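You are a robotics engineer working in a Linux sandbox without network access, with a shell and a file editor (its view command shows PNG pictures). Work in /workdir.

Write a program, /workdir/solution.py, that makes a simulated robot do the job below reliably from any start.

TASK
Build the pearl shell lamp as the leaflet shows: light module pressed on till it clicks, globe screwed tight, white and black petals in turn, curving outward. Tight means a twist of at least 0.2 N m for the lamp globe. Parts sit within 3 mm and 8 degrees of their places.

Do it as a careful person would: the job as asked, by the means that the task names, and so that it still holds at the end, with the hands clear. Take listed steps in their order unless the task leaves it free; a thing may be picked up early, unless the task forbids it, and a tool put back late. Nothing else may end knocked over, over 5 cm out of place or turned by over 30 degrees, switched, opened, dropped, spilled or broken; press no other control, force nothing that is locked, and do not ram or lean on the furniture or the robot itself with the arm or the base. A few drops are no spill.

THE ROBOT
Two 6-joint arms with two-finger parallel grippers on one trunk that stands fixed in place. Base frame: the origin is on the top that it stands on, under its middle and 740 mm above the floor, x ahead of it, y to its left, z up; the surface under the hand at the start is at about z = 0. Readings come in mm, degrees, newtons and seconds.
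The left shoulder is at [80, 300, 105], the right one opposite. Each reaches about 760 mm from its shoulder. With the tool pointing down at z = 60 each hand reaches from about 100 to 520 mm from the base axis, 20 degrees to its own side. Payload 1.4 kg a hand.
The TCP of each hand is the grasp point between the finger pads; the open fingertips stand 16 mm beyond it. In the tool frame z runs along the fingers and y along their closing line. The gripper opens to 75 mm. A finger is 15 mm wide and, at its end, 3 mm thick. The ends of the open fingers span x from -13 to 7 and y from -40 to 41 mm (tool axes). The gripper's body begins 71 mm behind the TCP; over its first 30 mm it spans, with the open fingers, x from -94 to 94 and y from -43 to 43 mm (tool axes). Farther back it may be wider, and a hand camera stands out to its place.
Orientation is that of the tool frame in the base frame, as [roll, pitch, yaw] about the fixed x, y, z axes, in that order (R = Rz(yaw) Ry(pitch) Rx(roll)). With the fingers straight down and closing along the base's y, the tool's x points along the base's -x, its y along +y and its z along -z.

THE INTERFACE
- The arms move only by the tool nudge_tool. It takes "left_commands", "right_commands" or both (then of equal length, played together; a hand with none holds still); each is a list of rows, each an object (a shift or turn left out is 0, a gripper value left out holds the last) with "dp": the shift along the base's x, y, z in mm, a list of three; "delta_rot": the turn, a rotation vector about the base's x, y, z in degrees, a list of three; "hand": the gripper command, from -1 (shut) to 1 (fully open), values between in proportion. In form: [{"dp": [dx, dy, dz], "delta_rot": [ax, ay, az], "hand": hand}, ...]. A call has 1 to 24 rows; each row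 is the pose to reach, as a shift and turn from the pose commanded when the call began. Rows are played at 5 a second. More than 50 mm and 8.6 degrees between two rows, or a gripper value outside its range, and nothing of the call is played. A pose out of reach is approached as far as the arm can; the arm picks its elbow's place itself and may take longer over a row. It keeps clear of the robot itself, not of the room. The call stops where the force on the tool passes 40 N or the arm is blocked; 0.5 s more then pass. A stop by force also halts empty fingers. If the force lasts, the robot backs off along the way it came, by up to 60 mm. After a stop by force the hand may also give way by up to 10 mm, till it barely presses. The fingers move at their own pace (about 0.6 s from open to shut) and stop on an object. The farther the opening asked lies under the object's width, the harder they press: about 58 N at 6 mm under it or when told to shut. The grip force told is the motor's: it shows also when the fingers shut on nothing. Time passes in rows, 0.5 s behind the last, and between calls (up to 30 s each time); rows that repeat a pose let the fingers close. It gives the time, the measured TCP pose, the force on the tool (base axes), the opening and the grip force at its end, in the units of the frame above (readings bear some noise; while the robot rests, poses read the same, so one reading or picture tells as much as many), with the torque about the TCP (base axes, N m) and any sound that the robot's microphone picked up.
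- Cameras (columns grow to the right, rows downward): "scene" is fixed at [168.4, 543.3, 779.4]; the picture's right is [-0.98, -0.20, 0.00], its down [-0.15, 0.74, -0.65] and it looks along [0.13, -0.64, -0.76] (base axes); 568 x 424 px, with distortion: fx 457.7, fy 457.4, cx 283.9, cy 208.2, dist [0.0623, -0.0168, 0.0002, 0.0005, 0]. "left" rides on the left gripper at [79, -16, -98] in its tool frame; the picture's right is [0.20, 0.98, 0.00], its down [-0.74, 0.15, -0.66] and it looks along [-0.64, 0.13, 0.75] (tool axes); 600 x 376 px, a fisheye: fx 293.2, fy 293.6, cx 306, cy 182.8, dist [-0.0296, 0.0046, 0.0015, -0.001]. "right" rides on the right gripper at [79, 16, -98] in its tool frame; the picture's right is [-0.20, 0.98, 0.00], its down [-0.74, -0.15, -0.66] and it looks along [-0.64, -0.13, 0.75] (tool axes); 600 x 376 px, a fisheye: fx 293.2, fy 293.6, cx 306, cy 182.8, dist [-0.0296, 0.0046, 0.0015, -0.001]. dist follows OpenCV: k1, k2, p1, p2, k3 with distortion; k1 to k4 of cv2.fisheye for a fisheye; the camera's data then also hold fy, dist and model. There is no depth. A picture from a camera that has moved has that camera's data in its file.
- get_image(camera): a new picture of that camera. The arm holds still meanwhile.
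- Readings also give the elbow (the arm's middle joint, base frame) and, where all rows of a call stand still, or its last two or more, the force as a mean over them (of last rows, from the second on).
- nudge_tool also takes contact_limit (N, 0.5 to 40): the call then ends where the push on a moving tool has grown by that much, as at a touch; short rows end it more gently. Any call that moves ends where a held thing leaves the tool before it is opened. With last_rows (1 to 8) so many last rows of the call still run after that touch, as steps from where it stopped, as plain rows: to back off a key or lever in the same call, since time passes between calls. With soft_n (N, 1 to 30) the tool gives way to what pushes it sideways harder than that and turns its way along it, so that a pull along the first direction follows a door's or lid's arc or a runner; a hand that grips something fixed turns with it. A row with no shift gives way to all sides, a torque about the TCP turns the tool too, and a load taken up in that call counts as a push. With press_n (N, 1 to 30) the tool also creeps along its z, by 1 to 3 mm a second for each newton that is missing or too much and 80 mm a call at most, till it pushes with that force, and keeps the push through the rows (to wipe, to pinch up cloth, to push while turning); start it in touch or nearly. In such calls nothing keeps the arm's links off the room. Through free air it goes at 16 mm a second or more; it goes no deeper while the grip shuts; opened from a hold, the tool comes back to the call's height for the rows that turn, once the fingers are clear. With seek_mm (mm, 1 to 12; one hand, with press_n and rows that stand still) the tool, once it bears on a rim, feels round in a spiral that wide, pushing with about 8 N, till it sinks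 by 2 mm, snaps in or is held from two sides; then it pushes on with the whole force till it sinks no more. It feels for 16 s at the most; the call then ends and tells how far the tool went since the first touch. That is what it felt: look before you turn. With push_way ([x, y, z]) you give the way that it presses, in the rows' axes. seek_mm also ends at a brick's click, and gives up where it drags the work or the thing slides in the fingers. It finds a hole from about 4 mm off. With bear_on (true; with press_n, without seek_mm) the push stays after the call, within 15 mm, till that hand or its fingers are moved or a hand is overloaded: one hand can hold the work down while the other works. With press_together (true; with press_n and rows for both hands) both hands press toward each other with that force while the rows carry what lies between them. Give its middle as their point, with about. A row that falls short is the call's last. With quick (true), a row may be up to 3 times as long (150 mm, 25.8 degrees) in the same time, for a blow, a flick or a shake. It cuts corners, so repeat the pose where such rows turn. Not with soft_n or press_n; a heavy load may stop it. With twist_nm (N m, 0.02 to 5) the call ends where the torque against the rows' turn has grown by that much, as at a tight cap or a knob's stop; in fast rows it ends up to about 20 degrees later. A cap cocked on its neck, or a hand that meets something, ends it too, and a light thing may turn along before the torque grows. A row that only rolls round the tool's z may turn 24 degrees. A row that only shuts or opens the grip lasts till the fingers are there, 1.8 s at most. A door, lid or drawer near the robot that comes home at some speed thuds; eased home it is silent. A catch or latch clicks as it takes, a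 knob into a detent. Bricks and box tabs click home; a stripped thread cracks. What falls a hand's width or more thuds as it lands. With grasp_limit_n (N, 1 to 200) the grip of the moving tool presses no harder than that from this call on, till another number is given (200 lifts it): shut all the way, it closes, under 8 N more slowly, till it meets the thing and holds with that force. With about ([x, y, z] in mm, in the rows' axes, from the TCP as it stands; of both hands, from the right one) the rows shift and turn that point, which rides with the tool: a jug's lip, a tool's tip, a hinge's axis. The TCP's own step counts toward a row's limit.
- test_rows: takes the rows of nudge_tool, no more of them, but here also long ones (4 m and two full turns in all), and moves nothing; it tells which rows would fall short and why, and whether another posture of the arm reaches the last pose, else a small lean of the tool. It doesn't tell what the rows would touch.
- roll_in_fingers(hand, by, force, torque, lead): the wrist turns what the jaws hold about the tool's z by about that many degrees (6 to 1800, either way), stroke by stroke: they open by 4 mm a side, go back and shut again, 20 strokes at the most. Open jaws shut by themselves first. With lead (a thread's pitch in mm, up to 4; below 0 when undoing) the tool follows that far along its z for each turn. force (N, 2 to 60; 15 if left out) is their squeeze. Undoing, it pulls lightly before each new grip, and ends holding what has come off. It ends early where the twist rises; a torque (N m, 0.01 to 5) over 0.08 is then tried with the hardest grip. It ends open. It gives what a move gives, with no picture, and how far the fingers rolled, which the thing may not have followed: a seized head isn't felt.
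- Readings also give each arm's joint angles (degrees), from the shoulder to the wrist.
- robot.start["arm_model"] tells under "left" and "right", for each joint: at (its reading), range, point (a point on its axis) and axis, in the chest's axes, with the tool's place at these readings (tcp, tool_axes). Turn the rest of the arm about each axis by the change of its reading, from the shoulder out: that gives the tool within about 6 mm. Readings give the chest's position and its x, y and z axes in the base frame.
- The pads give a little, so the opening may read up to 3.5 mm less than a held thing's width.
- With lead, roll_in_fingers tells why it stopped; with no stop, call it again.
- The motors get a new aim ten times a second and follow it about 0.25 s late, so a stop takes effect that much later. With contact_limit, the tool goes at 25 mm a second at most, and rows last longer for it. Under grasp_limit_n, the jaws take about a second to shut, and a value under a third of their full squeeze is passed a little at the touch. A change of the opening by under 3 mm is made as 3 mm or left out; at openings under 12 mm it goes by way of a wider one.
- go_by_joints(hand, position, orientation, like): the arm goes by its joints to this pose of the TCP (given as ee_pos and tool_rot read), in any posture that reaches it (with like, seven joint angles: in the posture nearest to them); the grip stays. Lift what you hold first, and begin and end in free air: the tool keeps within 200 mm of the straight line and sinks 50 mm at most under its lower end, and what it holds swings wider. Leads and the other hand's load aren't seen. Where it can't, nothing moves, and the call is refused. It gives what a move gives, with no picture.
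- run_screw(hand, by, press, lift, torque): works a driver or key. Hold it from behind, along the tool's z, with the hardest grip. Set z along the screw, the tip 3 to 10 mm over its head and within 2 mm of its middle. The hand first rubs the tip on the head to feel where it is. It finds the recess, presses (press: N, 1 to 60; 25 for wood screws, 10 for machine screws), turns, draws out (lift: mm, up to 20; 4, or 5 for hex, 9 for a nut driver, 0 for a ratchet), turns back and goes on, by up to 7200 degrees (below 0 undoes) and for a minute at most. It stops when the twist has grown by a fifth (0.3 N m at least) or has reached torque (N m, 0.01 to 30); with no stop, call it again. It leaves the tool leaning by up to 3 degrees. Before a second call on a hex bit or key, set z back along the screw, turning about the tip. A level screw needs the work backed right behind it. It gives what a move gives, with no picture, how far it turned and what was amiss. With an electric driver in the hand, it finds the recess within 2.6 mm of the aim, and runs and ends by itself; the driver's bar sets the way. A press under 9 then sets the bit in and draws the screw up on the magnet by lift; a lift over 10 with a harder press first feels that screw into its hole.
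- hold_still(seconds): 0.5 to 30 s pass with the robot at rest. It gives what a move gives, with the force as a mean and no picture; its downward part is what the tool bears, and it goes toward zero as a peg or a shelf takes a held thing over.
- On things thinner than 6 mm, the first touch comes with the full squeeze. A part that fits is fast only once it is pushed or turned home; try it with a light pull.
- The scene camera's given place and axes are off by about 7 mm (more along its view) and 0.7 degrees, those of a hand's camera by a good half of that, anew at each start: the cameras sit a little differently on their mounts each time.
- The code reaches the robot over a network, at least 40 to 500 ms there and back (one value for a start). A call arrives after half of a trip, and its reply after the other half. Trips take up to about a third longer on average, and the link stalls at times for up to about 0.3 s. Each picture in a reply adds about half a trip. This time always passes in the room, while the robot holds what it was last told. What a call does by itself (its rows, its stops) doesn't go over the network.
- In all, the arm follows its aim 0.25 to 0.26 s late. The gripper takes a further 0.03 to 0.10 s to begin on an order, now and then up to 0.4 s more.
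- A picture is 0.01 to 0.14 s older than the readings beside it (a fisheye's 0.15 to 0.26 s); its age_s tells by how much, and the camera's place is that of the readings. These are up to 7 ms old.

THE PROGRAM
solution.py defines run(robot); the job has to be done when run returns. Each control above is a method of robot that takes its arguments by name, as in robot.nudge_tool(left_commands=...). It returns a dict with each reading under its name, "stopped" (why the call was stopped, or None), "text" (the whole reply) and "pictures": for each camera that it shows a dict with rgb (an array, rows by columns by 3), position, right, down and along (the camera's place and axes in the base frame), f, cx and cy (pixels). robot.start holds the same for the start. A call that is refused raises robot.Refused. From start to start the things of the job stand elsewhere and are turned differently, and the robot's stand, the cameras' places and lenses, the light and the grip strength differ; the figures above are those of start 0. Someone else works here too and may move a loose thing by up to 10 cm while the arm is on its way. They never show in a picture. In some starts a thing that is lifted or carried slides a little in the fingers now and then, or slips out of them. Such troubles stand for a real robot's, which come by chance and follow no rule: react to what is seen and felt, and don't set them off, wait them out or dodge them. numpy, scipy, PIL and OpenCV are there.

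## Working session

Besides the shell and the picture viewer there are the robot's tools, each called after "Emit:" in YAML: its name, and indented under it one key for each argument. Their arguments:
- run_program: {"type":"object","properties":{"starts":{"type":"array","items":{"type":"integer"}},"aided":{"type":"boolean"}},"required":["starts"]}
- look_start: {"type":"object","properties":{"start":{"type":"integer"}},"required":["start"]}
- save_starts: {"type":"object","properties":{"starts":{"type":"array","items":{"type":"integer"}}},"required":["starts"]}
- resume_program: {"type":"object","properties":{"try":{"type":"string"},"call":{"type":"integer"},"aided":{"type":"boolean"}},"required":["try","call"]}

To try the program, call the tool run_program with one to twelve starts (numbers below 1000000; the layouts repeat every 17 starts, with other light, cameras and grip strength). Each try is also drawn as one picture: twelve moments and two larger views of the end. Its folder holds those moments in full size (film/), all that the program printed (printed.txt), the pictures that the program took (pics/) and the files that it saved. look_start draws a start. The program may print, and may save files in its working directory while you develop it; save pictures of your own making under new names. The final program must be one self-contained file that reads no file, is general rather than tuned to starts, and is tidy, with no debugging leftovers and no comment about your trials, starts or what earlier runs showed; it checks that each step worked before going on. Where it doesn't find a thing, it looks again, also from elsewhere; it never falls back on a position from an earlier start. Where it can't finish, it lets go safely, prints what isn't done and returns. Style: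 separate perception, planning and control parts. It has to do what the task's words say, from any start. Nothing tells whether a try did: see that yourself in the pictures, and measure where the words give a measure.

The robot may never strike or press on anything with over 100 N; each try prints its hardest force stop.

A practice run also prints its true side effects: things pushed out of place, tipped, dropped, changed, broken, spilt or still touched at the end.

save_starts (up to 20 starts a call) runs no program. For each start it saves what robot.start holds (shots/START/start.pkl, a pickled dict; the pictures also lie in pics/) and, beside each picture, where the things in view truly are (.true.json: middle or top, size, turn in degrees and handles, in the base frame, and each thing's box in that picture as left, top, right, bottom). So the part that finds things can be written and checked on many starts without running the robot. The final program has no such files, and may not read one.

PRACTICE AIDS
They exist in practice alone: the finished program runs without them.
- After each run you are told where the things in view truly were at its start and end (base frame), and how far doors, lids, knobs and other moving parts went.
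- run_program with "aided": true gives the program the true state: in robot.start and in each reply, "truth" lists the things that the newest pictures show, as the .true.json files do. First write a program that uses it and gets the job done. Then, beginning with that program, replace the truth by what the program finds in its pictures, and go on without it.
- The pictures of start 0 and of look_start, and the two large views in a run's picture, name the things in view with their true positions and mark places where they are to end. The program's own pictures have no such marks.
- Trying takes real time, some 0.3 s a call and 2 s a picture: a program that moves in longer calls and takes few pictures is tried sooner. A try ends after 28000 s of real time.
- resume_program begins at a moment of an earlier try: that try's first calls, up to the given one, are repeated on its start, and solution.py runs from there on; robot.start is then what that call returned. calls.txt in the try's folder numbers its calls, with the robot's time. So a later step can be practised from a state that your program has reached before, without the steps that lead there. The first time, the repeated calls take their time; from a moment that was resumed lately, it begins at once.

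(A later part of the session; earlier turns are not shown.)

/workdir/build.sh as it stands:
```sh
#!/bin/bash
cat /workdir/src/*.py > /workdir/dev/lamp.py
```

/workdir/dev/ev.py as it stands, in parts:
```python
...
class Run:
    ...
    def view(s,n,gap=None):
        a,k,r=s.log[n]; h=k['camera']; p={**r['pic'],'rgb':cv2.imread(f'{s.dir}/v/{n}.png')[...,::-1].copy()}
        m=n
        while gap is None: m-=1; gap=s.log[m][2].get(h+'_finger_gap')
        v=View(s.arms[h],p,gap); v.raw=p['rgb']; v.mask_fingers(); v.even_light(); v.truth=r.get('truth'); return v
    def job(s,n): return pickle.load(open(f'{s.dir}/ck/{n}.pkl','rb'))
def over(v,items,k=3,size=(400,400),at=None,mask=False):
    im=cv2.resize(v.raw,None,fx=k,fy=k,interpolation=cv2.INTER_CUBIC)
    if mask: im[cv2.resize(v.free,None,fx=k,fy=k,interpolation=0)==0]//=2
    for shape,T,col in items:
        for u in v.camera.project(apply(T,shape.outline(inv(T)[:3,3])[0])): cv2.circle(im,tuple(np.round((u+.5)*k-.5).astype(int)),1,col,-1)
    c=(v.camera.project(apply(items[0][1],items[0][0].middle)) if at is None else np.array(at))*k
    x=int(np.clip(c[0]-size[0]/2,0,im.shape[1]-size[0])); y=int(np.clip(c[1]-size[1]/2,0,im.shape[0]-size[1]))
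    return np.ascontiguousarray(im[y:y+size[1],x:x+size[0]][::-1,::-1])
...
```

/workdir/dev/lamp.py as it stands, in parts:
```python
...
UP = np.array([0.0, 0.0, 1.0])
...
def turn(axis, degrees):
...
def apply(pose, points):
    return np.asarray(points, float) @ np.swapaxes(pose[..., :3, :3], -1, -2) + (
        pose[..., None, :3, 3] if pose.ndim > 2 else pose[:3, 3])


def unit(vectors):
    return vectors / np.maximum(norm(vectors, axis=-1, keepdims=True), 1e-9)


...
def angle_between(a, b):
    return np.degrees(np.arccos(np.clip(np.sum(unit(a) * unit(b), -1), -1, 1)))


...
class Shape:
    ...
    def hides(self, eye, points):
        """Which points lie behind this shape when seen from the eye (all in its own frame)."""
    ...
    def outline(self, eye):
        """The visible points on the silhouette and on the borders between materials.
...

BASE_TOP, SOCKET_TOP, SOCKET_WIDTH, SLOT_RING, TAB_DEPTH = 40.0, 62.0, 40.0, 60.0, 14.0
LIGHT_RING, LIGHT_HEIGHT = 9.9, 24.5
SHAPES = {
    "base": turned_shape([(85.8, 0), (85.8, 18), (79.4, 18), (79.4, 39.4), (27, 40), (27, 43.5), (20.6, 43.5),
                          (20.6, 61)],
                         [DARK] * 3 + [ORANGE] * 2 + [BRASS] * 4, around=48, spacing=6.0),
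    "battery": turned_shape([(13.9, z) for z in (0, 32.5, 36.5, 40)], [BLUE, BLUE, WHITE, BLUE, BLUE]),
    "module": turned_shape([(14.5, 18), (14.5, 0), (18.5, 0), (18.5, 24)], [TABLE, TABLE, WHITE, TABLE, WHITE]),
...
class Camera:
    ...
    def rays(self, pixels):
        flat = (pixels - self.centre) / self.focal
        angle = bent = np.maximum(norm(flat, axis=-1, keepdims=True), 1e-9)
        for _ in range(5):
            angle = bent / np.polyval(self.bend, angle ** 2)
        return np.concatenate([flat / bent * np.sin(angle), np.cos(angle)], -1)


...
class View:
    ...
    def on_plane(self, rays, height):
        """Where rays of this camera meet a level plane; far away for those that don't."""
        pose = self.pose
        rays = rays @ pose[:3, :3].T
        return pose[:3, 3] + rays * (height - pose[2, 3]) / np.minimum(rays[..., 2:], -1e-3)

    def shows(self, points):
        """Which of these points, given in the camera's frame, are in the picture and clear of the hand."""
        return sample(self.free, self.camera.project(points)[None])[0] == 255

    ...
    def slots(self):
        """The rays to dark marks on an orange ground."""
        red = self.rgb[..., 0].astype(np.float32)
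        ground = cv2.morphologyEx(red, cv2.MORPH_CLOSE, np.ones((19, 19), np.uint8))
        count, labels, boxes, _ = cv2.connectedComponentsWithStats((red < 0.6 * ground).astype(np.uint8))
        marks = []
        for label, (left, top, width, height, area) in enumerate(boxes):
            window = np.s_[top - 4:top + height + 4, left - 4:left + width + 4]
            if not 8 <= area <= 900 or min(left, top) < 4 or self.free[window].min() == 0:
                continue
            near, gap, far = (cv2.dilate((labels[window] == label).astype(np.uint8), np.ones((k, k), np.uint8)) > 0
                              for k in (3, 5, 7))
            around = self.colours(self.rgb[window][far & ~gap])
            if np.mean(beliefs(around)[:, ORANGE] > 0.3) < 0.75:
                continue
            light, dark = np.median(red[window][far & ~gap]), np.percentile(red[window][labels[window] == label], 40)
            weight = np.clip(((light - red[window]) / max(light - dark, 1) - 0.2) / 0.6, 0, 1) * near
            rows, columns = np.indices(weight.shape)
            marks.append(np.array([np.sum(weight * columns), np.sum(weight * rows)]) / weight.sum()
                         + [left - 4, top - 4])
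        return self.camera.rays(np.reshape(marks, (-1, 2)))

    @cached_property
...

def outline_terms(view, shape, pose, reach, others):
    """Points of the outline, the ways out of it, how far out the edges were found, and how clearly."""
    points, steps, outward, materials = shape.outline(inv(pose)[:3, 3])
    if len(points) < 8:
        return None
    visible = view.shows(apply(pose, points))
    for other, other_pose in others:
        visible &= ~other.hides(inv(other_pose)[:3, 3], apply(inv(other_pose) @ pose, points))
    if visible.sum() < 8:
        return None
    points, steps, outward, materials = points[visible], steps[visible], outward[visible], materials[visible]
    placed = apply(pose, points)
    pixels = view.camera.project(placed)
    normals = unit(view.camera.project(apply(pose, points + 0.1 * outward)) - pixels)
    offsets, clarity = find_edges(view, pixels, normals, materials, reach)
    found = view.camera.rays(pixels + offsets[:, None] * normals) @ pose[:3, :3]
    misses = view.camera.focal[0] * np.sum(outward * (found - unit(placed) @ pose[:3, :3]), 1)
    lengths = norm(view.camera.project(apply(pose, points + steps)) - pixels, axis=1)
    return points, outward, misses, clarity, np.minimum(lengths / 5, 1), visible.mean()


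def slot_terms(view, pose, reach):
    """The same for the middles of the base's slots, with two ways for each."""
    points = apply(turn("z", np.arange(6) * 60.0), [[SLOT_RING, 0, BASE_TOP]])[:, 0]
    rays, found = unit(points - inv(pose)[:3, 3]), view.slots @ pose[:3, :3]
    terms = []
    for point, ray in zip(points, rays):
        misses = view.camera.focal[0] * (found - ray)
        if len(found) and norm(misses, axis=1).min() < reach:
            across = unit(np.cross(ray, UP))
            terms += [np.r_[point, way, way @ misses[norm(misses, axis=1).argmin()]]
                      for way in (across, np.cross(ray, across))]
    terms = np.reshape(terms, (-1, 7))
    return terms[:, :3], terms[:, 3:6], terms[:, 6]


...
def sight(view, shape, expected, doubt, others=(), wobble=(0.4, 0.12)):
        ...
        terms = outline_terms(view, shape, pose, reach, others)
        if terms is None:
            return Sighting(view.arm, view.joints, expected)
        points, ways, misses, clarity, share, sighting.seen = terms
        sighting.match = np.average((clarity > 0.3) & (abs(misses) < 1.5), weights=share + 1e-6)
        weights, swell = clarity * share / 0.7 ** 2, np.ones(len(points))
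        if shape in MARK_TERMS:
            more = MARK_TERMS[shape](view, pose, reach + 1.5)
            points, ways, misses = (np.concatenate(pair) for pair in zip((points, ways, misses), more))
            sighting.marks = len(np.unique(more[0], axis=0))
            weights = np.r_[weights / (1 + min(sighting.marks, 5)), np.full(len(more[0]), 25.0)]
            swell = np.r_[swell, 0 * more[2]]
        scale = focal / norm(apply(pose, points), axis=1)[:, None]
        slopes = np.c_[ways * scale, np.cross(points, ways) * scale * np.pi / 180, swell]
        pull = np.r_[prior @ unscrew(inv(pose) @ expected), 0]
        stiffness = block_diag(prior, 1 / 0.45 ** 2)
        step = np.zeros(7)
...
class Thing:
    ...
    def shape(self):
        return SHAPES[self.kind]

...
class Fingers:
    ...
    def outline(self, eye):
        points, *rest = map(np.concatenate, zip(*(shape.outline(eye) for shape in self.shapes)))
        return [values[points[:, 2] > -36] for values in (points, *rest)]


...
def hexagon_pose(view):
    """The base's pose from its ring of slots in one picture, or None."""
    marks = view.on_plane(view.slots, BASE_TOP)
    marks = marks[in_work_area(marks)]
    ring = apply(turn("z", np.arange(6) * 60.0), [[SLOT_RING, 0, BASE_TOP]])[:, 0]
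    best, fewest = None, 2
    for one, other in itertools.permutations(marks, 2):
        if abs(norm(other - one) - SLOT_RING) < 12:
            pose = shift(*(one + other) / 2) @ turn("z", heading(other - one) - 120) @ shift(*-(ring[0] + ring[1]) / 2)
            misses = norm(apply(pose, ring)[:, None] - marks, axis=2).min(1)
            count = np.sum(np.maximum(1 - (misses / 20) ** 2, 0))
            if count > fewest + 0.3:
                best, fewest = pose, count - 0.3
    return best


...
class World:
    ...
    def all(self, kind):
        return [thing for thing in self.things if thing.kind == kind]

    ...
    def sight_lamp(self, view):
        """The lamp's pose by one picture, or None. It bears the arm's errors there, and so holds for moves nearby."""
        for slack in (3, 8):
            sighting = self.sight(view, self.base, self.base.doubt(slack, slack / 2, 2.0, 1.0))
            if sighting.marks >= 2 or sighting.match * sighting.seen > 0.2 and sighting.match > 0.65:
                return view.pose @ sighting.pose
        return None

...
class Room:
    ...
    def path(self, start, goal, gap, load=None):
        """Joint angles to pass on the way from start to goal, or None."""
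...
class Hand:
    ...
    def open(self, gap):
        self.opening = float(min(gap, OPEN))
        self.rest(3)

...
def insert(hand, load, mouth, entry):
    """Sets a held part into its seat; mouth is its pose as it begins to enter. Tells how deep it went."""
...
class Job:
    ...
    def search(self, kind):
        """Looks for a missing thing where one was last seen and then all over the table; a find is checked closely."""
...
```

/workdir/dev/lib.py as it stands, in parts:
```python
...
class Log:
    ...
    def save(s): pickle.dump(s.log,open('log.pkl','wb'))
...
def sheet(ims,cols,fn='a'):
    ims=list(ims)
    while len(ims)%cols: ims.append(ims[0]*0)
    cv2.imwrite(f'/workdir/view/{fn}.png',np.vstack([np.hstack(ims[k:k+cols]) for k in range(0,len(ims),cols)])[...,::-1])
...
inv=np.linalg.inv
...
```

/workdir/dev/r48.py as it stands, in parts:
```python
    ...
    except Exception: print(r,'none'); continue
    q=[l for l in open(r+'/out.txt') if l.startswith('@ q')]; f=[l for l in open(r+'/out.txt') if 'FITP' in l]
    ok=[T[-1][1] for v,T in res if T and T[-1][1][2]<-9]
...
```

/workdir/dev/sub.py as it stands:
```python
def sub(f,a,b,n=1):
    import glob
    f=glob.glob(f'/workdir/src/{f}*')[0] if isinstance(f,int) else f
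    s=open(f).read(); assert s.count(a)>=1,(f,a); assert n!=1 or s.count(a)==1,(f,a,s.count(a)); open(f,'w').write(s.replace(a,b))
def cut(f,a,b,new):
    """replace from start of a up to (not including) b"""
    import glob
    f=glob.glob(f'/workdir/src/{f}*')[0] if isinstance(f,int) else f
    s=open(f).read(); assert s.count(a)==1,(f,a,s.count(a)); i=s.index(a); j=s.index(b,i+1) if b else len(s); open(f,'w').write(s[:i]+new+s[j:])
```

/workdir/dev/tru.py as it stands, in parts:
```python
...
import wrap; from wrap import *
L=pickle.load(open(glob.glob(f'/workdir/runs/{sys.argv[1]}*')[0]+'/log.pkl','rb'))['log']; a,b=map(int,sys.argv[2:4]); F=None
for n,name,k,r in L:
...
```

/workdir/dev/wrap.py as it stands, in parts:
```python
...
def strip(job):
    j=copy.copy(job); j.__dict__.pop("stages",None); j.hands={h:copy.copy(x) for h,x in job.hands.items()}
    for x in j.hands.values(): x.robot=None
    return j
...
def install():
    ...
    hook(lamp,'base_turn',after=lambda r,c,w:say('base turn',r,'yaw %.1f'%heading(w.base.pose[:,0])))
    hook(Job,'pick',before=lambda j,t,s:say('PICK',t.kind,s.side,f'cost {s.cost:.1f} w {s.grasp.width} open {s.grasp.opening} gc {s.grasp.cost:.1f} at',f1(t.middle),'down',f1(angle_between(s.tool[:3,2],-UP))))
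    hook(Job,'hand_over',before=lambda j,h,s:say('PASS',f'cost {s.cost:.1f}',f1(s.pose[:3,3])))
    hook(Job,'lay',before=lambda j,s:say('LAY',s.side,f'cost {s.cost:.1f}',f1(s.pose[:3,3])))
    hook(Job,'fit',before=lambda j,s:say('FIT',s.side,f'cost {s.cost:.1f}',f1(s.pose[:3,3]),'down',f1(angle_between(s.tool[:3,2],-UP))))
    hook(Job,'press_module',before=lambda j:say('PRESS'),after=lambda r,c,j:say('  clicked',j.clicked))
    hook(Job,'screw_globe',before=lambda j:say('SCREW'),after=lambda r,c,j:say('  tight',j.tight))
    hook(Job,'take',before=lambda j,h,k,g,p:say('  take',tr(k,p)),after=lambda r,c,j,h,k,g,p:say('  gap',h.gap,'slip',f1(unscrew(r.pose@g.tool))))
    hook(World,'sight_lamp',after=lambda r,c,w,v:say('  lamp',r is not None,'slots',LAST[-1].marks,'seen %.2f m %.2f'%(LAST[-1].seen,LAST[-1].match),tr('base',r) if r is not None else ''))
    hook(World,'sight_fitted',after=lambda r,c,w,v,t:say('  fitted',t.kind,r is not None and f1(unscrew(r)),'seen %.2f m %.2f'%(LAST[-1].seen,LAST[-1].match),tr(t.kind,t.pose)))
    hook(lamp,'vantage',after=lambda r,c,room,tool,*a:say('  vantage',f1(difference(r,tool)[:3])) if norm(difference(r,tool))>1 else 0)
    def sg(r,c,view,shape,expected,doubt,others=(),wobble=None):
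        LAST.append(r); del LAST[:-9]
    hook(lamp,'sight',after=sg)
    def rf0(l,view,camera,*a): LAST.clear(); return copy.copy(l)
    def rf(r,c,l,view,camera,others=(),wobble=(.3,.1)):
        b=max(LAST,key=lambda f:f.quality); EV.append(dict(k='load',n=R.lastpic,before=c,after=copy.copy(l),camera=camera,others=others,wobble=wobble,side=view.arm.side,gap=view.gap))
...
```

```bash
cd /workdir; export OMP_NUM_THREADS=1; tail -n +10 dev/ev.py | cut -c1-260; python dev/ev.py 2 052_start161:634,644,855,863,997,1007,425,268 2>&1 | tail -3
```

```text
        while gap is None: m-=1; gap=s.log[m][2].get(h+'_finger_gap')
        v=View(s.arms[h],p,gap); v.raw=p['rgb']; v.mask_fingers(); v.even_light(); v.truth=r.get('truth'); return v
    def job(s,n): return pickle.load(open(f'{s.dir}/ck/{n}.pkl','rb'))
def over(v,items,k=3,size=(400,400),at=None,mask=False):
    im=cv2.resize(v.raw,None,fx=k,fy=k,interpolation=cv2.INTER_CUBIC)
    if mask: im[cv2.resize(v.free,None,fx=k,fy=k,interpolation=0)==0]//=2
    for shape,T,col in items:
        for u in v.camera.project(apply(T,shape.outline(inv(T)[:3,3])[0])): cv2.circle(im,tuple(np.round((u+.5)*k-.5).astype(int)),1,col,-1)
    c=(v.camera.project(apply(items[0][1],items[0][0].middle)) if at is None else np.array(at))*k
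    x=int(np.clip(c[0]-size[0]/2,0,im.shape[1]-size[0])); y=int(np.clip(c[1]-size[1]/2,0,im.shape[0]-size[1]))
    return np.ascontiguousarray(im[y:y+size[1],x:x+size[0]][::-1,::-1])
def tile(R,n,k=2,size=(400,400)):
    v=R.view(n); it=[]
    for e in R.ev:
        if e['n']!=n: continue
        if e['k']=='load': S=SHAPES[e['after'].kind]; it+=[(S,inv(e['camera'])@e['after'].pose,(255,0,0)),(S,inv(e['camera'])@e['before'].pose,(0,255,0))]
        else: it+=[(SHAPES[e['kind']],e['after'],(255,0,255))]
    im=over(v,it,k,size) if it else cv2.resize(v.raw[::-1,::-1],size); cv2.putText(im,str(n),(4,16),0,.55,(255,255,0),2); return im
if __name__=='__main__':
    k=float(sys.argv[1]); ims=[]
    for a in sys.argv[2:]:
        run,ns=a.split(':'); R=Run(run); ims+=[tile(R,int(n),k,(400,400) if k>1.1 else (int(600*k),int(376*k))) for n in ns.split(',')]
    if os.path.exists('/workdir/view/a.png'): os.remove('/workdir/view/a.png')
    lib.sheet(ims,min(len(ims),3 if k>1.1 or k<.8 else 2))
```

View /workdir/view/a.png

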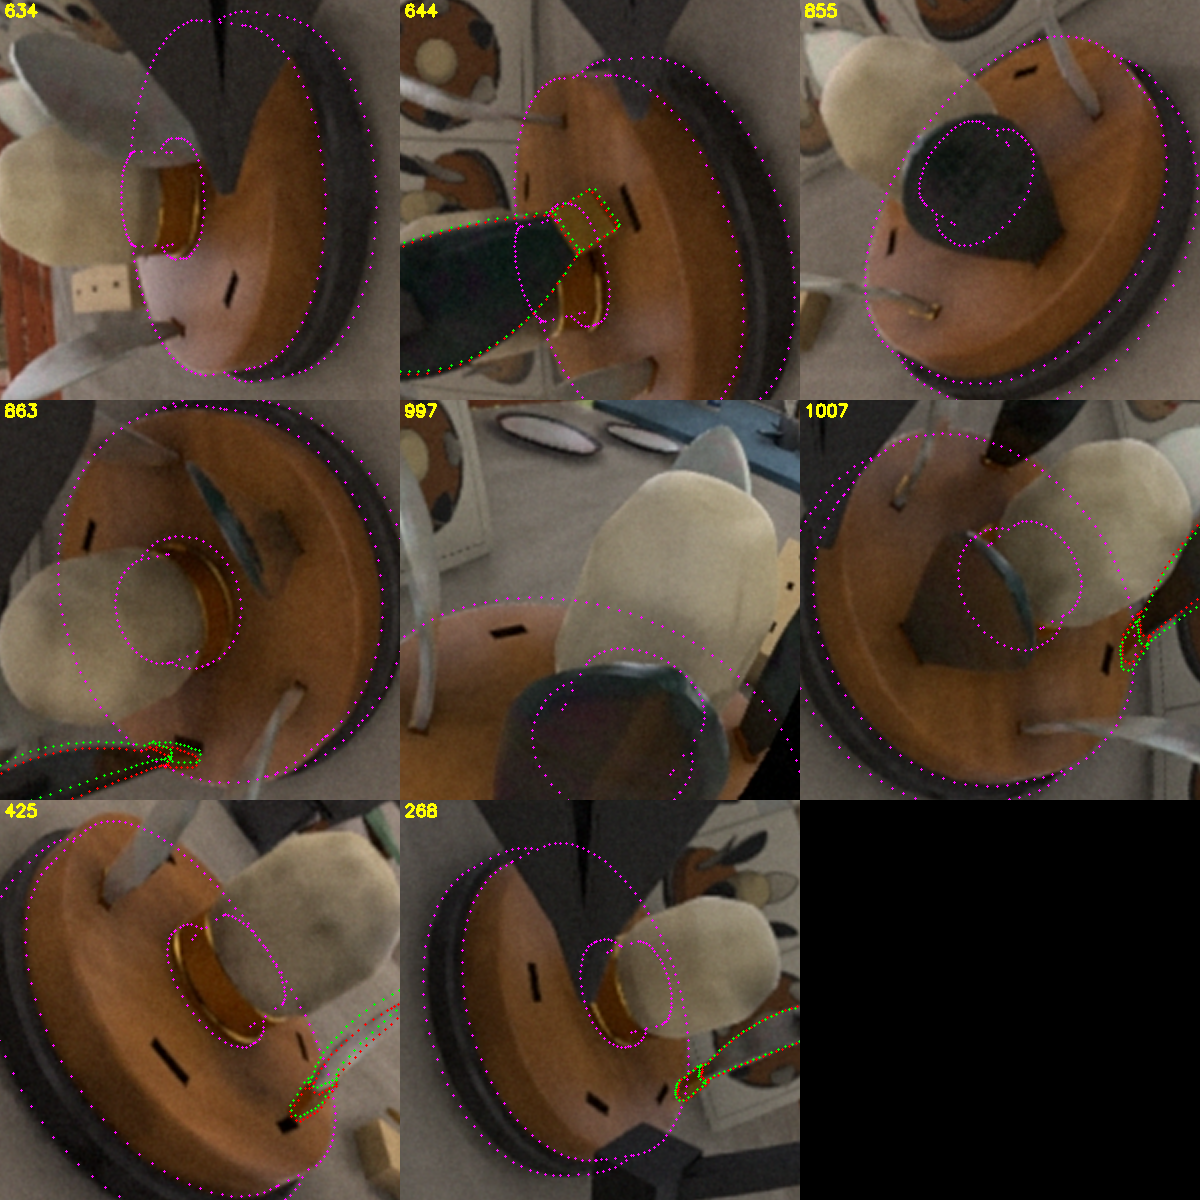

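```bash
cd /workdir; export OMP_NUM_THREADS=1; cat > /tmp/e.py <<'EOF'
import sys; sys.path.insert(0,'/workdir/dev')
from sub import *
sub(20,'''"""The rays to dark marks on an orange ground."""''','''"""The rays to dark marks on an orange ground, and the marks' areas."""''')
sub(20,'''            marks.append(np.array([np.sum(weight * columns), np.sum(weight * rows)]) / weight.sum()
                         + [left - 4, top - 4])
        return self.camera.rays(np.reshape(marks, (-1, 2)))
''','''            size = max(weight.sum(), 1)
            marks.append([left - 4 + np.sum(weight * columns) / size, top - 4 + np.sum(weight * rows) / size, size])
        marks = np.reshape(marks, (-1, 3))
        return self.camera.rays(marks[:, :2]), marks[:, 2]
''')
sub(20,'view.slots @ pose[:3, :3]','view.slots[0] @ pose[:3, :3]')
sub(25,'view.on_plane(view.slots, BASE_TOP)','view.on_plane(view.slots[0], BASE_TOP)')
EOF
python /tmp/e.py; ./build.sh; cat > dev/lampfit.py <<'EOF'
"""caches the lamp looks of a run: (name,n,view,world)"""
from ev import *
def looks(run):
    for d in sorted(glob.glob(f'/workdir/runs/{run}*')):
        R=Run(d.split('/')[-1]); cks=sorted(int(f[:-4]) for f in os.listdir(d+'/ck')); seen=set(); W=None; last=None
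        for e in R.ev:
            if e['k']=='thing' and e['kind']=='base' and e['n'] not in seen and e['n']>45 and e['seen']>.05:
                seen.add(e['n']); c=max(k for k in cks if k<=e['n'])
                if c!=last: W=R.job(c).world; last=c
                if W.all('base'): yield d[-3:],e,R.view(e['n']),W
if __name__=='__main__':
    rows=[]
    for name,e,v,W in looks(sys.argv[1]):
        pose=e['after']; pts=apply(turn('z',np.arange(6)*60.),[[60,0,40]])[:,0]; eye=inv(pose)[:3,3]; rays,areas=v.slots
        for k,p in enumerate(pts):
            if not len(rays): continue
            m=293*norm(rays@pose[:3,:3]-unit(p-eye),axis=1); i=m.argmin()
            if m[i]<5:
                th=np.arccos(rays[i,2]); A=81.6*abs(unit(p-eye)[2])*(v.camera.focal[0]/norm(p-eye))**2*th/np.sin(th); rows.append((k in W.open_slots,areas[i]/A,m[i],A))
    r=np.array(rows); np.save('/tmp/marks.npy',r); b=[0,.2,.4,.5,.6,.7,.8,.9,1,1.1,1.2,1.3,1.5,2,9]
    print(b)
    for o in (1,0):
        s=r[r[:,0]==o]; print(o,np.histogram(s[:,1],b)[0],[round(float(np.mean(s[(s[:,1]>=x)&(s[:,1]<y),2])),1) for x,y in zip(b,b[1:]) if ((s[:,1]>=x)&(s[:,1]<y)).any()])
    s=r[r[:,0]==1]
    for x,y in((0,30),(30,50),(50,80),(80,150),(150,999)): t=s[(s[:,3]>x)&(s[:,3]<=y),1]; print(x,y,len(t),np.percentile(t,[10,50,90]).round(2) if len(t) else '')
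EOF
cd dev; time python lampfit.py 052
```

```text
[0, 0.2, 0.4, 0.5, 0.6, 0.7, 0.8, 0.9, 1, 1.1, 1.2, 1.3, 1.5, 2, 9]
1 [  0   0   0   0   0   1   9 100 325  53   7   4   1   0] [2.7, 0.6, 0.2, 0.1, 0.2, 0.4, 0.5, 0.2]
0 [ 1 35  9  2  2  3  1  2  0  1  1  0  5  7] [0.1, 0.7, 1.4, 0.4, 0.1, 1.4, 0.2, 0.2, 0.1, 0.1, 0.4, 0.9]
0 30 14 [1.05 1.14 1.27]
30 50 85 [0.96 1.04 1.14]
50 80 102 [0.94 1.04 1.13]
80 150 218 [0.98 1.04 1.09]
150 999 81 [0.98 1.03 1.07]
real	0m9.219s
user	0m8.274s
sys	0m1.088s
```

```bash
cd /workdir; export OMP_NUM_THREADS=1; cat > /tmp/e.py <<'EOF'
import sys; sys.path.insert(0,'/workdir/dev')
from sub import *
cut(20,'def outline_terms','''    if visible.sum() < 8''','''def unhidden(points, pose, others):
    """Which points of a shape at this pose lie behind none of the other shapes."""
    hidden = np.zeros(len(points), bool)
    for other, other_pose in others:
        hidden |= other.hides(inv(other_pose)[:3, 3], apply(inv(other_pose) @ pose, points))
    return ~hidden


def outline_terms(view, shape, pose, reach, others):
    """Points of the outline, the ways out of it, how far out the edges were found, and how clearly."""
    points, steps, outward, materials = shape.outline(inv(pose)[:3, 3])
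    if len(points) < 8:
        return None
    visible = view.shows(apply(pose, points)) & unhidden(points, pose, others)
''')
cut(20,'def slot_terms','''    terms = np.reshape(terms''','''def slot_terms(view, pose, reach):
    """The same for the middles of those of the base's slots that show in full, with two ways for each."""
    points = apply(turn("z", np.arange(6) * 60.0), [[SLOT_RING, 0, BASE_TOP]])[:, 0]
    (found, areas), focal, terms = view.slots, view.camera.focal[0], []
    for point, offset in zip(points, points - inv(pose)[:3, 3]):
        ray = unit(offset)
        area = SLOT_AREA * -ray[2] * (focal / norm(offset)) ** 2 / np.sinc(np.arccos(found[:, 2]) / np.pi)
        misses = focal * (found @ pose[:3, :3] - ray)[(areas > 0.85 * area) & (areas < 1.2 * area + 8)]
        if len(misses) and norm(misses, axis=1).min() < reach:
            across = unit(np.cross(ray, UP))
            terms += [np.r_[point, way, way @ misses[norm(misses, axis=1).argmin()]]
                      for way in (across, np.cross(ray, across))]
''')
sub(20,'''            points, ways, misses = (np.concatenate(pair)''','''            more = [values[unhidden(more[0], pose, others)] for values in more]
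            points, ways, misses = (np.concatenate(pair)''')
sub(15,'BASE_TOP, SOCKET_TOP, SOCKET_WIDTH, SLOT_RING, TAB_DEPTH = 40.0, 62.0, 40.0, 60.0, 14.0','BASE_TOP, SOCKET_TOP, SOCKET_WIDTH = 40.0, 62.0, 40.0\nSLOT_RING, SLOT_AREA, TAB_DEPTH = 60.0, 81.6, 14.0')
EOF
python /tmp/e.py; ./build.sh; cat > dev/lampfit2.py <<'EOF'
from lampfit import *
import lamp
S=[]; f=lamp.sight
def g(*a,**k): r=f(*a,**k); S.append(r); return r
lamp.sight=g
rows=[]; ims=[]
for name,e,v,W in looks(sys.argv[1]):
    W.arms[v.arm.side]=v.arm; r=W.sight_lamp(v); s=S[-1]; rows.append((e['match'],s.match,e['slots'],s.marks,r is not None,angle_between((v.pose@e['after'])[:3,2],UP),angle_between((v.pose@s.pose)[:3,2],UP)))
    if s.match<.66 or r is None:
        print(name,e['n'],r is not None,'m %.2f>%.2f'%(e['match'],s.match),'marks',e['slots'],s.marks,'seen %.2f'%s.seen,'tilt %.1f>%.1f'%rows[-1][-2:])
        if s.seen>.3: im=over(v,[(SHAPES['base'],s.pose,(255,0,255))],2,(400,400)); cv2.putText(im,name+':'+str(e['n']),(4,16),0,.55,(255,255,0),2); ims.append(im)
print(len(rows),np.mean(rows,0))
if ims: lib.sheet(ims[:9],3)
EOF
cd dev; rm -f ../view/a.png; time python lampfit2.py 052
```

```text
159 86 True m 0.65>0.65 marks 4 4 seen 0.73 tilt 1.1>1.1
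161 70 True m 0.65>0.65 marks 4 4 seen 0.86 tilt 0.4>0.4
161 997 False m 0.74>0.84 marks 2 1 seen 0.19 tilt 1.9>0.6
161 1138 False m 0.60>0.75 marks 2 1 seen 0.19 tilt 2.6>0.4
168 573 False m 0.70>0.85 marks 2 1 seen 0.19 tilt 2.6>0.8
169 416 False m 0.94>0.94 marks 1 1 seen 0.14 tilt 0.6>0.5
169 439 True m 0.50>0.49 marks 3 3 seen 0.39 tilt 0.0>0.0
169 445 False m 0.95>0.95 marks 1 1 seen 0.10 tilt 0.4>0.3
169 468 True m 0.50>0.50 marks 3 3 seen 0.39 tilt 0.2>0.2
184 [0.77 0.82 3.09 2.7  0.97 1.14 0.67]
real	0m15.706s
user	0m14.635s
sys	0m1.275s
```

```bash
cd /workdir; cat > dev/pl.py <<'EOF'
"""pl.py NNN [fail]: one line per planting attempt"""
import sys,glob,re
for d in sorted(glob.glob(f'/workdir/runs/{sys.argv[1]}*')):
    cur=[]; head=''; eyes=[]; ok=bad=0
    for l in open(d+'/out.txt'):
        if 'FITP' in l: head=re.sub(r'\[(\d+) \d+s\] FITP (.)\w+ cost \S+ \[.*\] az \S+ down (\d+).*',r'\1 \2 dn\3',l.strip()); cur=[]; eyes=[]
        m=re.search(r'eye (\S+)',l)
        if m: eyes.append(m.group(1))
        m=re.search(r' go (\S+) at (\S+) r .*Fz (-?\d+)',l)
        if m and float(m.group(1).split(',')[2])<5: cur.append(m.group(2)+'F'+m.group(3))
        if 'planted' in l:
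            dep=float(l.split()[-1]); ok+=dep>10; bad+=dep<=10
            if dep<=10 or len(sys.argv)<3: print(d[-3:],head,' '.join(eyes),'|',' '.join(cur),'=>',dep)
            cur=[]
    print(d[-3:],'ok',ok,'bad',bad)
EOF
python dev/pl.py 052 fail | grep -v "^161 [0-9]"
```

```text
155 277 l dn25 134/39/296 -123/24/256 | 1.7,11.0,2.5F10 1.6,1.3,1.2F12 3.5,0.4,-0.8F4 3.9,-0.8,-0.5F12 3.6,-1.1,-1.2F12 3.3,-1.4,-1.0F9 3.2,-1.4,-1.1F14 1.8,-1.2,-1.5F14 1.7,-2.6,0.1F16 => -0.1
155 277 l dn25 134/39/296 -123/24/256 | 1.9,11.1,2.0F10 3.9,0.5,1.7F11 3.3,1.8,2.0F12 3.5,0.4,1.3F10 4.1,-0.6,-0.4F7 5.0,-1.6,-0.3F11 4.5,-2.0,-0.6F12 4.6,-2.1,-0.4F10 4.1,-2.1,-0.2F11 1.4,-1.6,-1.2F12 1.6,-3.4,0.5F17 => -0.5
155 ok 2 bad 2
159 266 r dn28 -74/34/243 -45/25/223 | -2.9,10.5,1.9F6 -0.7,0.1,1.0F7 -2.5,2.3,0.6F9 -2.3,1.4,-1.6F6 -1.5,1.4,-1.6F9 -1.6,1.0,-1.9F9 -1.7,0.9,-2.0F9 0.1,1.0,-2.7F6 0.6,0.7,-1.7F19 => 1.7
159 266 r dn28 -74/34/243 -45/25/223 | -4.1,12.5,0.9F12 -4.0,2.2,1.7F10 -3.2,-0.7,2.2F10 -3.7,1.1,2.2F8 -4.2,-0.4,2.1F10 -2.7,5.8,1.8F8 => 0.0
159 634 l dn49 -135/27/314 131/38/287 | -5.6,12.1,4.0F12 -5.1,1.3,1.6F5 -2.9,1.6,1.3F8 -2.2,2.4,1.0F8 -3.6,-1.5,3.2F9 -4.6,-1.0,4.2F9 => 0.0
159 768 r dn49 141/38/308 -125/42/253 | 3.5,10.4,5.5F12 2.3,1.1,1.5F5 3.4,-0.2,4.1F10 2.9,1.8,1.2F8 3.6,-0.3,3.6F10 3.5,1.5,2.2F9 => 0.0
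159 768 r dn49 141/38/308 -125/42/253 | 2.9,9.8,3.8F11 3.5,2.5,3.2F10 3.3,0.4,3.2F6 2.8,1.9,1.1F6 3.0,-0.0,3.4F8 2.4,-1.4,3.8F10 => 0.0
159 ok 6 bad 5
161 ok 5 bad 17
165 402 r dn36 125/24/311 -111/24/245 | 7.2,11.5,2.1F9 4.1,1.0,0.4F5 2.5,1.3,-0.3F0 -1.6,1.8,-0.5F2 -0.5,1.2,-1.3F6 -0.8,1.3,-1.5F6 -0.7,1.4,-1.4F6 -0.3,0.8,-2.3F5 -1.0,1.0,-3.7F1 -1.9,1.6,-5.7F3 -0.6,0.6,-5.6F4 => 5.6
165 402 r dn36 125/24/311 -111/24/245 | 3.1,11.7,3.7F11 5.1,1.7,1.6F8 3.5,-0.1,2.6F11 1.6,2.4,0.8F8 0.3,2.7,0.1F1 -4.5,3.1,-1.7F7 -4.5,2.7,-2.2F10 -4.8,2.7,-2.0F9 -4.8,2.8,-2.1F10 -5.2,2.2,-1.6F8 => 1.6
165 ok 6 bad 2
166 ok 0 bad 0
167 ok 0 bad 0
168 ok 6 bad 0
169 ok 4 bad 0
```

```bash
cd /workdir; ls; wc -l src/*.py; cat build.sh; cat solution.py | head -30
```

```text
build.sh
dev
pics
runs
shots
solution.py
src
start0
view
   140 src/10_geometry.py
   136 src/15_shapes.py
   379 src/20_vision.py
   426 src/25_world.py
   183 src/30_room.py
   504 src/35_routes.py
   277 src/40_control.py
   508 src/50_job.py
  2553 total
#!/bin/bash
cat /workdir/src/*.py > /workdir/dev/lamp.py
import sys; sys.path.insert(0,'/workdir/dev'); from x53 import run
```

```bash
cd /workdir; cat src/40_control.py
```

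```text
# ======================================================================================
# CONTROL: moving a hand, and the skills built on that
# ======================================================================================

ROWS_PER_CALL, ROW_SHIFT, ROW_TURN = 24, 40.0, 7.4
FRICTION = np.array([0.04, 0.14, 0.03, 0.38, 0.38, 0.38])  # how far each joint trails its aim
STIFFNESS = np.array([350.0, 350, 350, 18, 14, 12])  # of the joints, in N m per radian
HARDEST_GRIP = 200
CAUGHT = 5.0  # the depth at which a round part can no longer miss its seat
PROBE = 11.0  # how far outside its slot a petal first touches the base
TWIST = 0.3  # in N m beyond the twist of the free thread


class Trouble(Exception):
    """A step has not gone as planned."""


class Stopped(Trouble):
    """A move has ended early."""


class Hand:
    """One arm with its gripper and its camera. Tool poses are true ones; joint angles are readings."""

    def __init__(self, robot, arm, heard):
        self.robot, self.arm, self.side = robot, arm, arm.side
        self.read(robot.start)
        self.aim, self.bias, self.opening, self.heard = self.joints, np.zeros(6), OPEN, heard

    def read(self, reply):
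        self.joints = inverse_kinematics(self.arm.sign, read_pose(reply, self.side))
        self.gap = reply[self.side + "_finger_gap"]
        self.twist = reply[self.side + "_moment"][2]

    @property
    def tool(self):
        return self.arm.tool(self.joints)

    def poses(self, joints):
        return link_poses(self.arm.sign, joints)[-1]

    def play(self, rows, **options):
        """Runs through rows of joint angles, with more rows between those that lie far apart."""
        if not np.isfinite(rows).all():
            raise Trouble(f"the {self.side} arm is too short for a move")
        filled, rows = [], list(np.clip(rows, JOINT_MIN + 0.5, JOINT_MAX - 0.5))
        for start, end in zip([self.aim, *rows], rows):
            poses = self.poses(np.linspace(start, end, 9))
            steps = difference(poses[1:], poses[:-1])
            count = 8 * max(norm(steps[:, :3], axis=1).max() / ROW_SHIFT, norm(steps[:, 3:], axis=1).max() / ROW_TURN)
            filled += list(np.linspace(start, end, int(count) + 2)[1:])
        for chunk in np.array_split(np.array(filled), -(-len(filled) // ROWS_PER_CALL)):
            commands = [{"dp": step[:3].tolist(), "delta_rot": step[3:].tolist(), "hand": 2 * self.opening / OPEN - 1}
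                        for step in difference(self.poses(chunk), self.poses(self.aim))]
            try:
                reply = self.robot.nudge_tool(**{self.side + "_commands": commands}, **options)
            except self.robot.Refused as refusal:
                raise Trouble(f"a move of the {self.side} arm was refused: {refusal}") from refusal
            self.read(reply)
            self.heard += re.findall("snap|pop|thud|crack", str(reply.get("heard")))
            short = re.search(r"out of reach[^\n;]*", reply["text"])
            if reply["stopped"] or short:
                self.aim = self.joints
                raise Stopped(f"the {self.side} arm stopped: {reply['stopped'] or short.group()}")
            self.aim = chunk[-1]

    def deflection(self, joints, point, force):
        """How far the joints have to be aimed beyond their places to push on a point of the tool with a force."""
        tools = self.arm.tool(joints + np.r_[np.zeros((1, 6)), 0.01 * np.eye(6)])
        points = apply(tools, [apply(inv(tools[0]), point)])[:, 0]
        return np.degrees((points[1:] - points[0]) / 1000 / np.radians(0.01) @ force / STIFFNESS)

    def glide(self, tool, pace=15.0, hold=3, push=None):
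        """Goes straight to a tool pose; push is a point and the force to put on it there."""
        goal = self.arm.joints_for(tool)
        if not joint_margin(goal) > -1:
            raise Trouble(f"the {self.side} arm can't reach its goal")
        start, end = self.poses([self.joints, goal])
        step = difference(end, start)
        count = int(max(norm(step[:3]) / pace, norm(step[3:]) / min(pace, 6))) + 1
        shares = np.minimum(np.arange(1, count + hold + 1) / count, 1)
        rows = inverse_kinematics(self.arm.sign, stepped(start, shares[:, None] * step))
        lead = FRICTION * np.clip((goal - self.joints) / 0.1, -1, 1)
        self.play(rows + lead + self.bias + (self.deflection(goal, *push) if push else 0))

    def settle(self, tool, tries=3):
        """Comes to rest in free air at a pose, and learns how far the arm sags there."""
        for _ in range(tries):
            self.glide(tool)
            if norm(difference(tool, self.tool) * [1, 1, 0.6, 1.5, 1.5, 1]) < 1.3:
                break
            self.bias = self.bias + 0.4 * (self.arm.joints_for(tool) - self.joints)

    def rest(self, rows, **options):
        with suppress(Stopped):
            self.play([self.aim] * rows, **options)

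    def open(self, gap):
        self.opening = float(min(gap, OPEN))
        self.rest(3)

    def shut(self, force):
        """Shuts the fingers and waits till they rest."""
        self.opening = 0.0
        for rows in (5, 2, 2, 2):
            before = self.gap
            self.rest(rows, grasp_limit_n=force)
            if abs(self.gap - before) < 0.3:
                break

    def fingers_in(self, view):
        return [(finger, inv(view.pose) @ self.tool) for finger in finger_shapes(self.gap)]

    def picture(self):
        return View(self.arm, self.robot.get_image(camera=self.side)["pictures"][self.side], self.gap)

    def look(self):
        view = self.picture()
        view.mask_fingers()
        view.even_light()
        return view


def insert(hand, load, mouth, entry):
    """Sets a held part into its seat; mouth is its pose as it begins to enter. Tells how deep it went."""
    grasp = inv(load.pose)

    def place():
        return (inv(mouth) @ hand.tool @ load.pose)[:3, 3]

    def go(goal, force, share=1.0, pace=2.0):
        pose = entry.pose(mouth, goal, share)
        hand.glide(pose @ grasp, pace, push=(pose[:3, 3], mouth[:3, :3] @ force))

    hand.settle(entry.pose(mouth, entry.landing + 7 * UP) @ grasp)
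    go(entry.landing, np.zeros(3))
    way, pull = entry.way, 0.0
    for step in range(10):
        before = place()
        if before[2] < -CAUGHT or way * before[0] > 7 or pull > 3 and before[2] < 2 - CAUGHT:
            break
        go(before + [1.5 * way * (step > 0), 0, -1.5], np.array([way * pull, 0, -1.5]))
        if step > 0 and way * (place() - before)[0] < 1:
            pull = min(pull + 1.2, 4.8)
    go(place() - 3 * UP, -UP, 0)
    stalls = 0
    while place()[2] > 0.7 - entry.depth and stalls < 1 + (place()[2] < -CAUGHT):
        before = place()
        go(before * [1, 1, 0] + max(before[2] - 5, -entry.depth - 1) * UP, -(1 + 2 * stalls) * UP, 0)
        stalls += place()[2] > before[2] - 1
    return -place()[2]


class Watch:
    """One hand's camera following the petal that the other holds. Places are in the frame of the slot's mouth."""

    def __init__(self, world, watcher, holder, mouth):
        self.world, self.watcher, self.holder, self.mouth = world, watcher, holder, mouth
        load = world.loads[holder.side]
        self.held = replace(load, doubt=load.doubt + covariance([4, 4, 4, 1.5, 1.5, 1.5], inv(load.pose)))
        self.camera = None

    def aim(self, view, lamp):
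        """Notes where the camera is, by the lamp's pose in its picture."""
        self.camera = self.world.base.pose @ inv(lamp) @ view.pose

    def look(self, pressed=False, view=None):
        """The place of the petal's foot. A pressing arm bends unseen by its readings, so that look isn't kept."""
        held, holder, world = self.held, self.holder, self.world
        if pressed:
            held = replace(held, doubt=held.doubt + covariance([0.8, 0.8, 1.8, 0.5, 0.5, 0.3], np.eye(4)))
        else:
            held.doubt = held.doubt + covariance([0.5, 0.5, 0.5, 0.3, 0.3, 0.3], shift(z=30))
        others = [(thing.shape, thing.pose) for thing in [world.base] + world.fitted]
        others += [(finger, holder.tool) for finger in finger_shapes(holder.gap)]
        others = [(shape, inv(self.camera) @ pose) for shape, pose in others]
        if not (held.fills(holder.gap) and held.follow(view or self.watcher.look(), inv(holder.tool) @ self.camera, others)):
            raise Trouble(f"the {held.kind} can't be seen over its slot")
        return (inv(self.mouth) @ holder.tool @ held.pose)[:3, 3]

    def raise_by(self, height):
        """Moves the estimate along the line of sight, by as much as lifts it so high."""
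        pose = self.holder.tool @ self.held.pose
        ray = self.camera[:3, 3] - pose[:3, 3]
        self.held.pose = inv(self.holder.tool) @ shift(*ray * height / ray[2]) @ pose


def plant(hand, watch, entry):
    """Feels a held petal into its slot, with a look after each move. Tells how deep it went.

    The tab's lowest corner first touches the base's top, which shows how far off it is seen. It is then set down
    till it sinks into the slot, hops along that to its end, and is pushed home upright.
    """
    mirror = np.array([entry.way, 1, 1])
    top = -apply(entry.pose(np.eye(4), np.zeros(3)), oblong(-7.5, 7.5, -2, 2, 0))[:, 2].min()

    def tool(place, share):
        return entry.pose(watch.mouth, mirror * place, share) @ inv(watch.held.pose)

    def hover(place):
        for _ in range(2):
            hand.settle(tool(place, 1), tries=1)
            if norm(mirror * watch.look() - place) < 2.5:
                break

    def push(place, share):
        hand.glide(tool(place, share), 2.5)
        return mirror * watch.look(pressed=True)

    x, y, _ = mirror * entry.landing
    hover([x, PROBE, top + 4])
    for low in (top - 5, top - 9, top - 13):
        place = push([x, PROBE, low], 1)
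        if place[2] > low + 2.5:
            break
    hand.glide(shift(z=6) @ hand.tool, 4, hold=0)
    watch.raise_by(np.clip(0.8 * (top - place[2]), -4, 4))
    aims = y + np.linspace(-3, 3, 31)
    chances = np.exp(-((aims - y) / 2.1) ** 2)
    for _ in range(5):
        aim = aims[chances.argmax()]
        hover([x, aim + 0.5, top + 4])
        place = push([x, aim, top - 5], 1)
        if place[2] < top - 1.6:
            break
        chances *= np.prod([1 - 0.7 * np.exp(-((aims - tried) / 0.7) ** 2) for tried in (aim, place[1])], 0)
    else:
        return 0.0
    sideways = np.array([0.35, 0.87, 0])
    place = push(place + [1, -0.5, -4], sideways)
    for lift in (-1, -0.2, 0.6, 1.3):
        if place[2] < -2.8 or place[2] > 1.2 and place[0] > 0:
            break
        hand.glide(tool(place + [4.5, 0, lift], sideways), 6, hold=1)
        place = push(place + [4.5, 0, -4], sideways)
    for _ in range(6):
        before, place = place, push(np.maximum(place - 7 * UP, -entry.depth - 3), 0)
        if place[2] > min(before[2] - 0.7, -1.5) or place[2] < 2.5 - entry.depth:
            break
    return -place[2]


def press(hand, tool):
    """Presses down with the fingertips, harder and harder, till something clicks."""
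    tip, earlier = apply(tool, -FINGERTIP[:3, 3]), len(hand.heard)
    hand.settle(shift(z=6) @ tool)
    hand.glide(tool, pace=2)
    for force in range(8, 50, 5):
        hand.glide(shift(z=-0.4 * force) @ tool, push=(tip, -force * UP))
        if "snap" in hand.heard[earlier:]:
            break
    hand.glide(shift(z=10) @ tool, pace=8)


def turn_stroke(hand, stroke, force, split=1):
    """Grips at the first of these tool poses, turns through them, lets go and comes back.

    Gives the share of the stroke that was turned, and whether the twist rose; split slows it by so many times.
    """
    rows = hand.arm.joints_for(shift(z=np.linspace(0, -len(stroke) / 10, len(stroke))) @ stroke) + hand.bias
    hand.glide(stroke[0])
    hand.shut(force)
    held = abs(hand.gap - ROUND_PARTS["globe"][0]) < 5
    try:
        if held:
            hand.play(np.concatenate([np.linspace(a, b, split + 1)[1:] for a, b in zip(rows, rows[1:])]), twist_nm=TWIST)
        resisted = held and -hand.twist > TWIST + 0.1
    except Stopped:
        resisted = True
    reached = norm(rows - hand.joints, axis=1).argmin()
    hand.open(OPEN)
    hand.play(rows[reached::-1])
    if not held:
        raise Trouble("the globe is not between the fingers")
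    return reached / (len(rows) - 1), resisted
```

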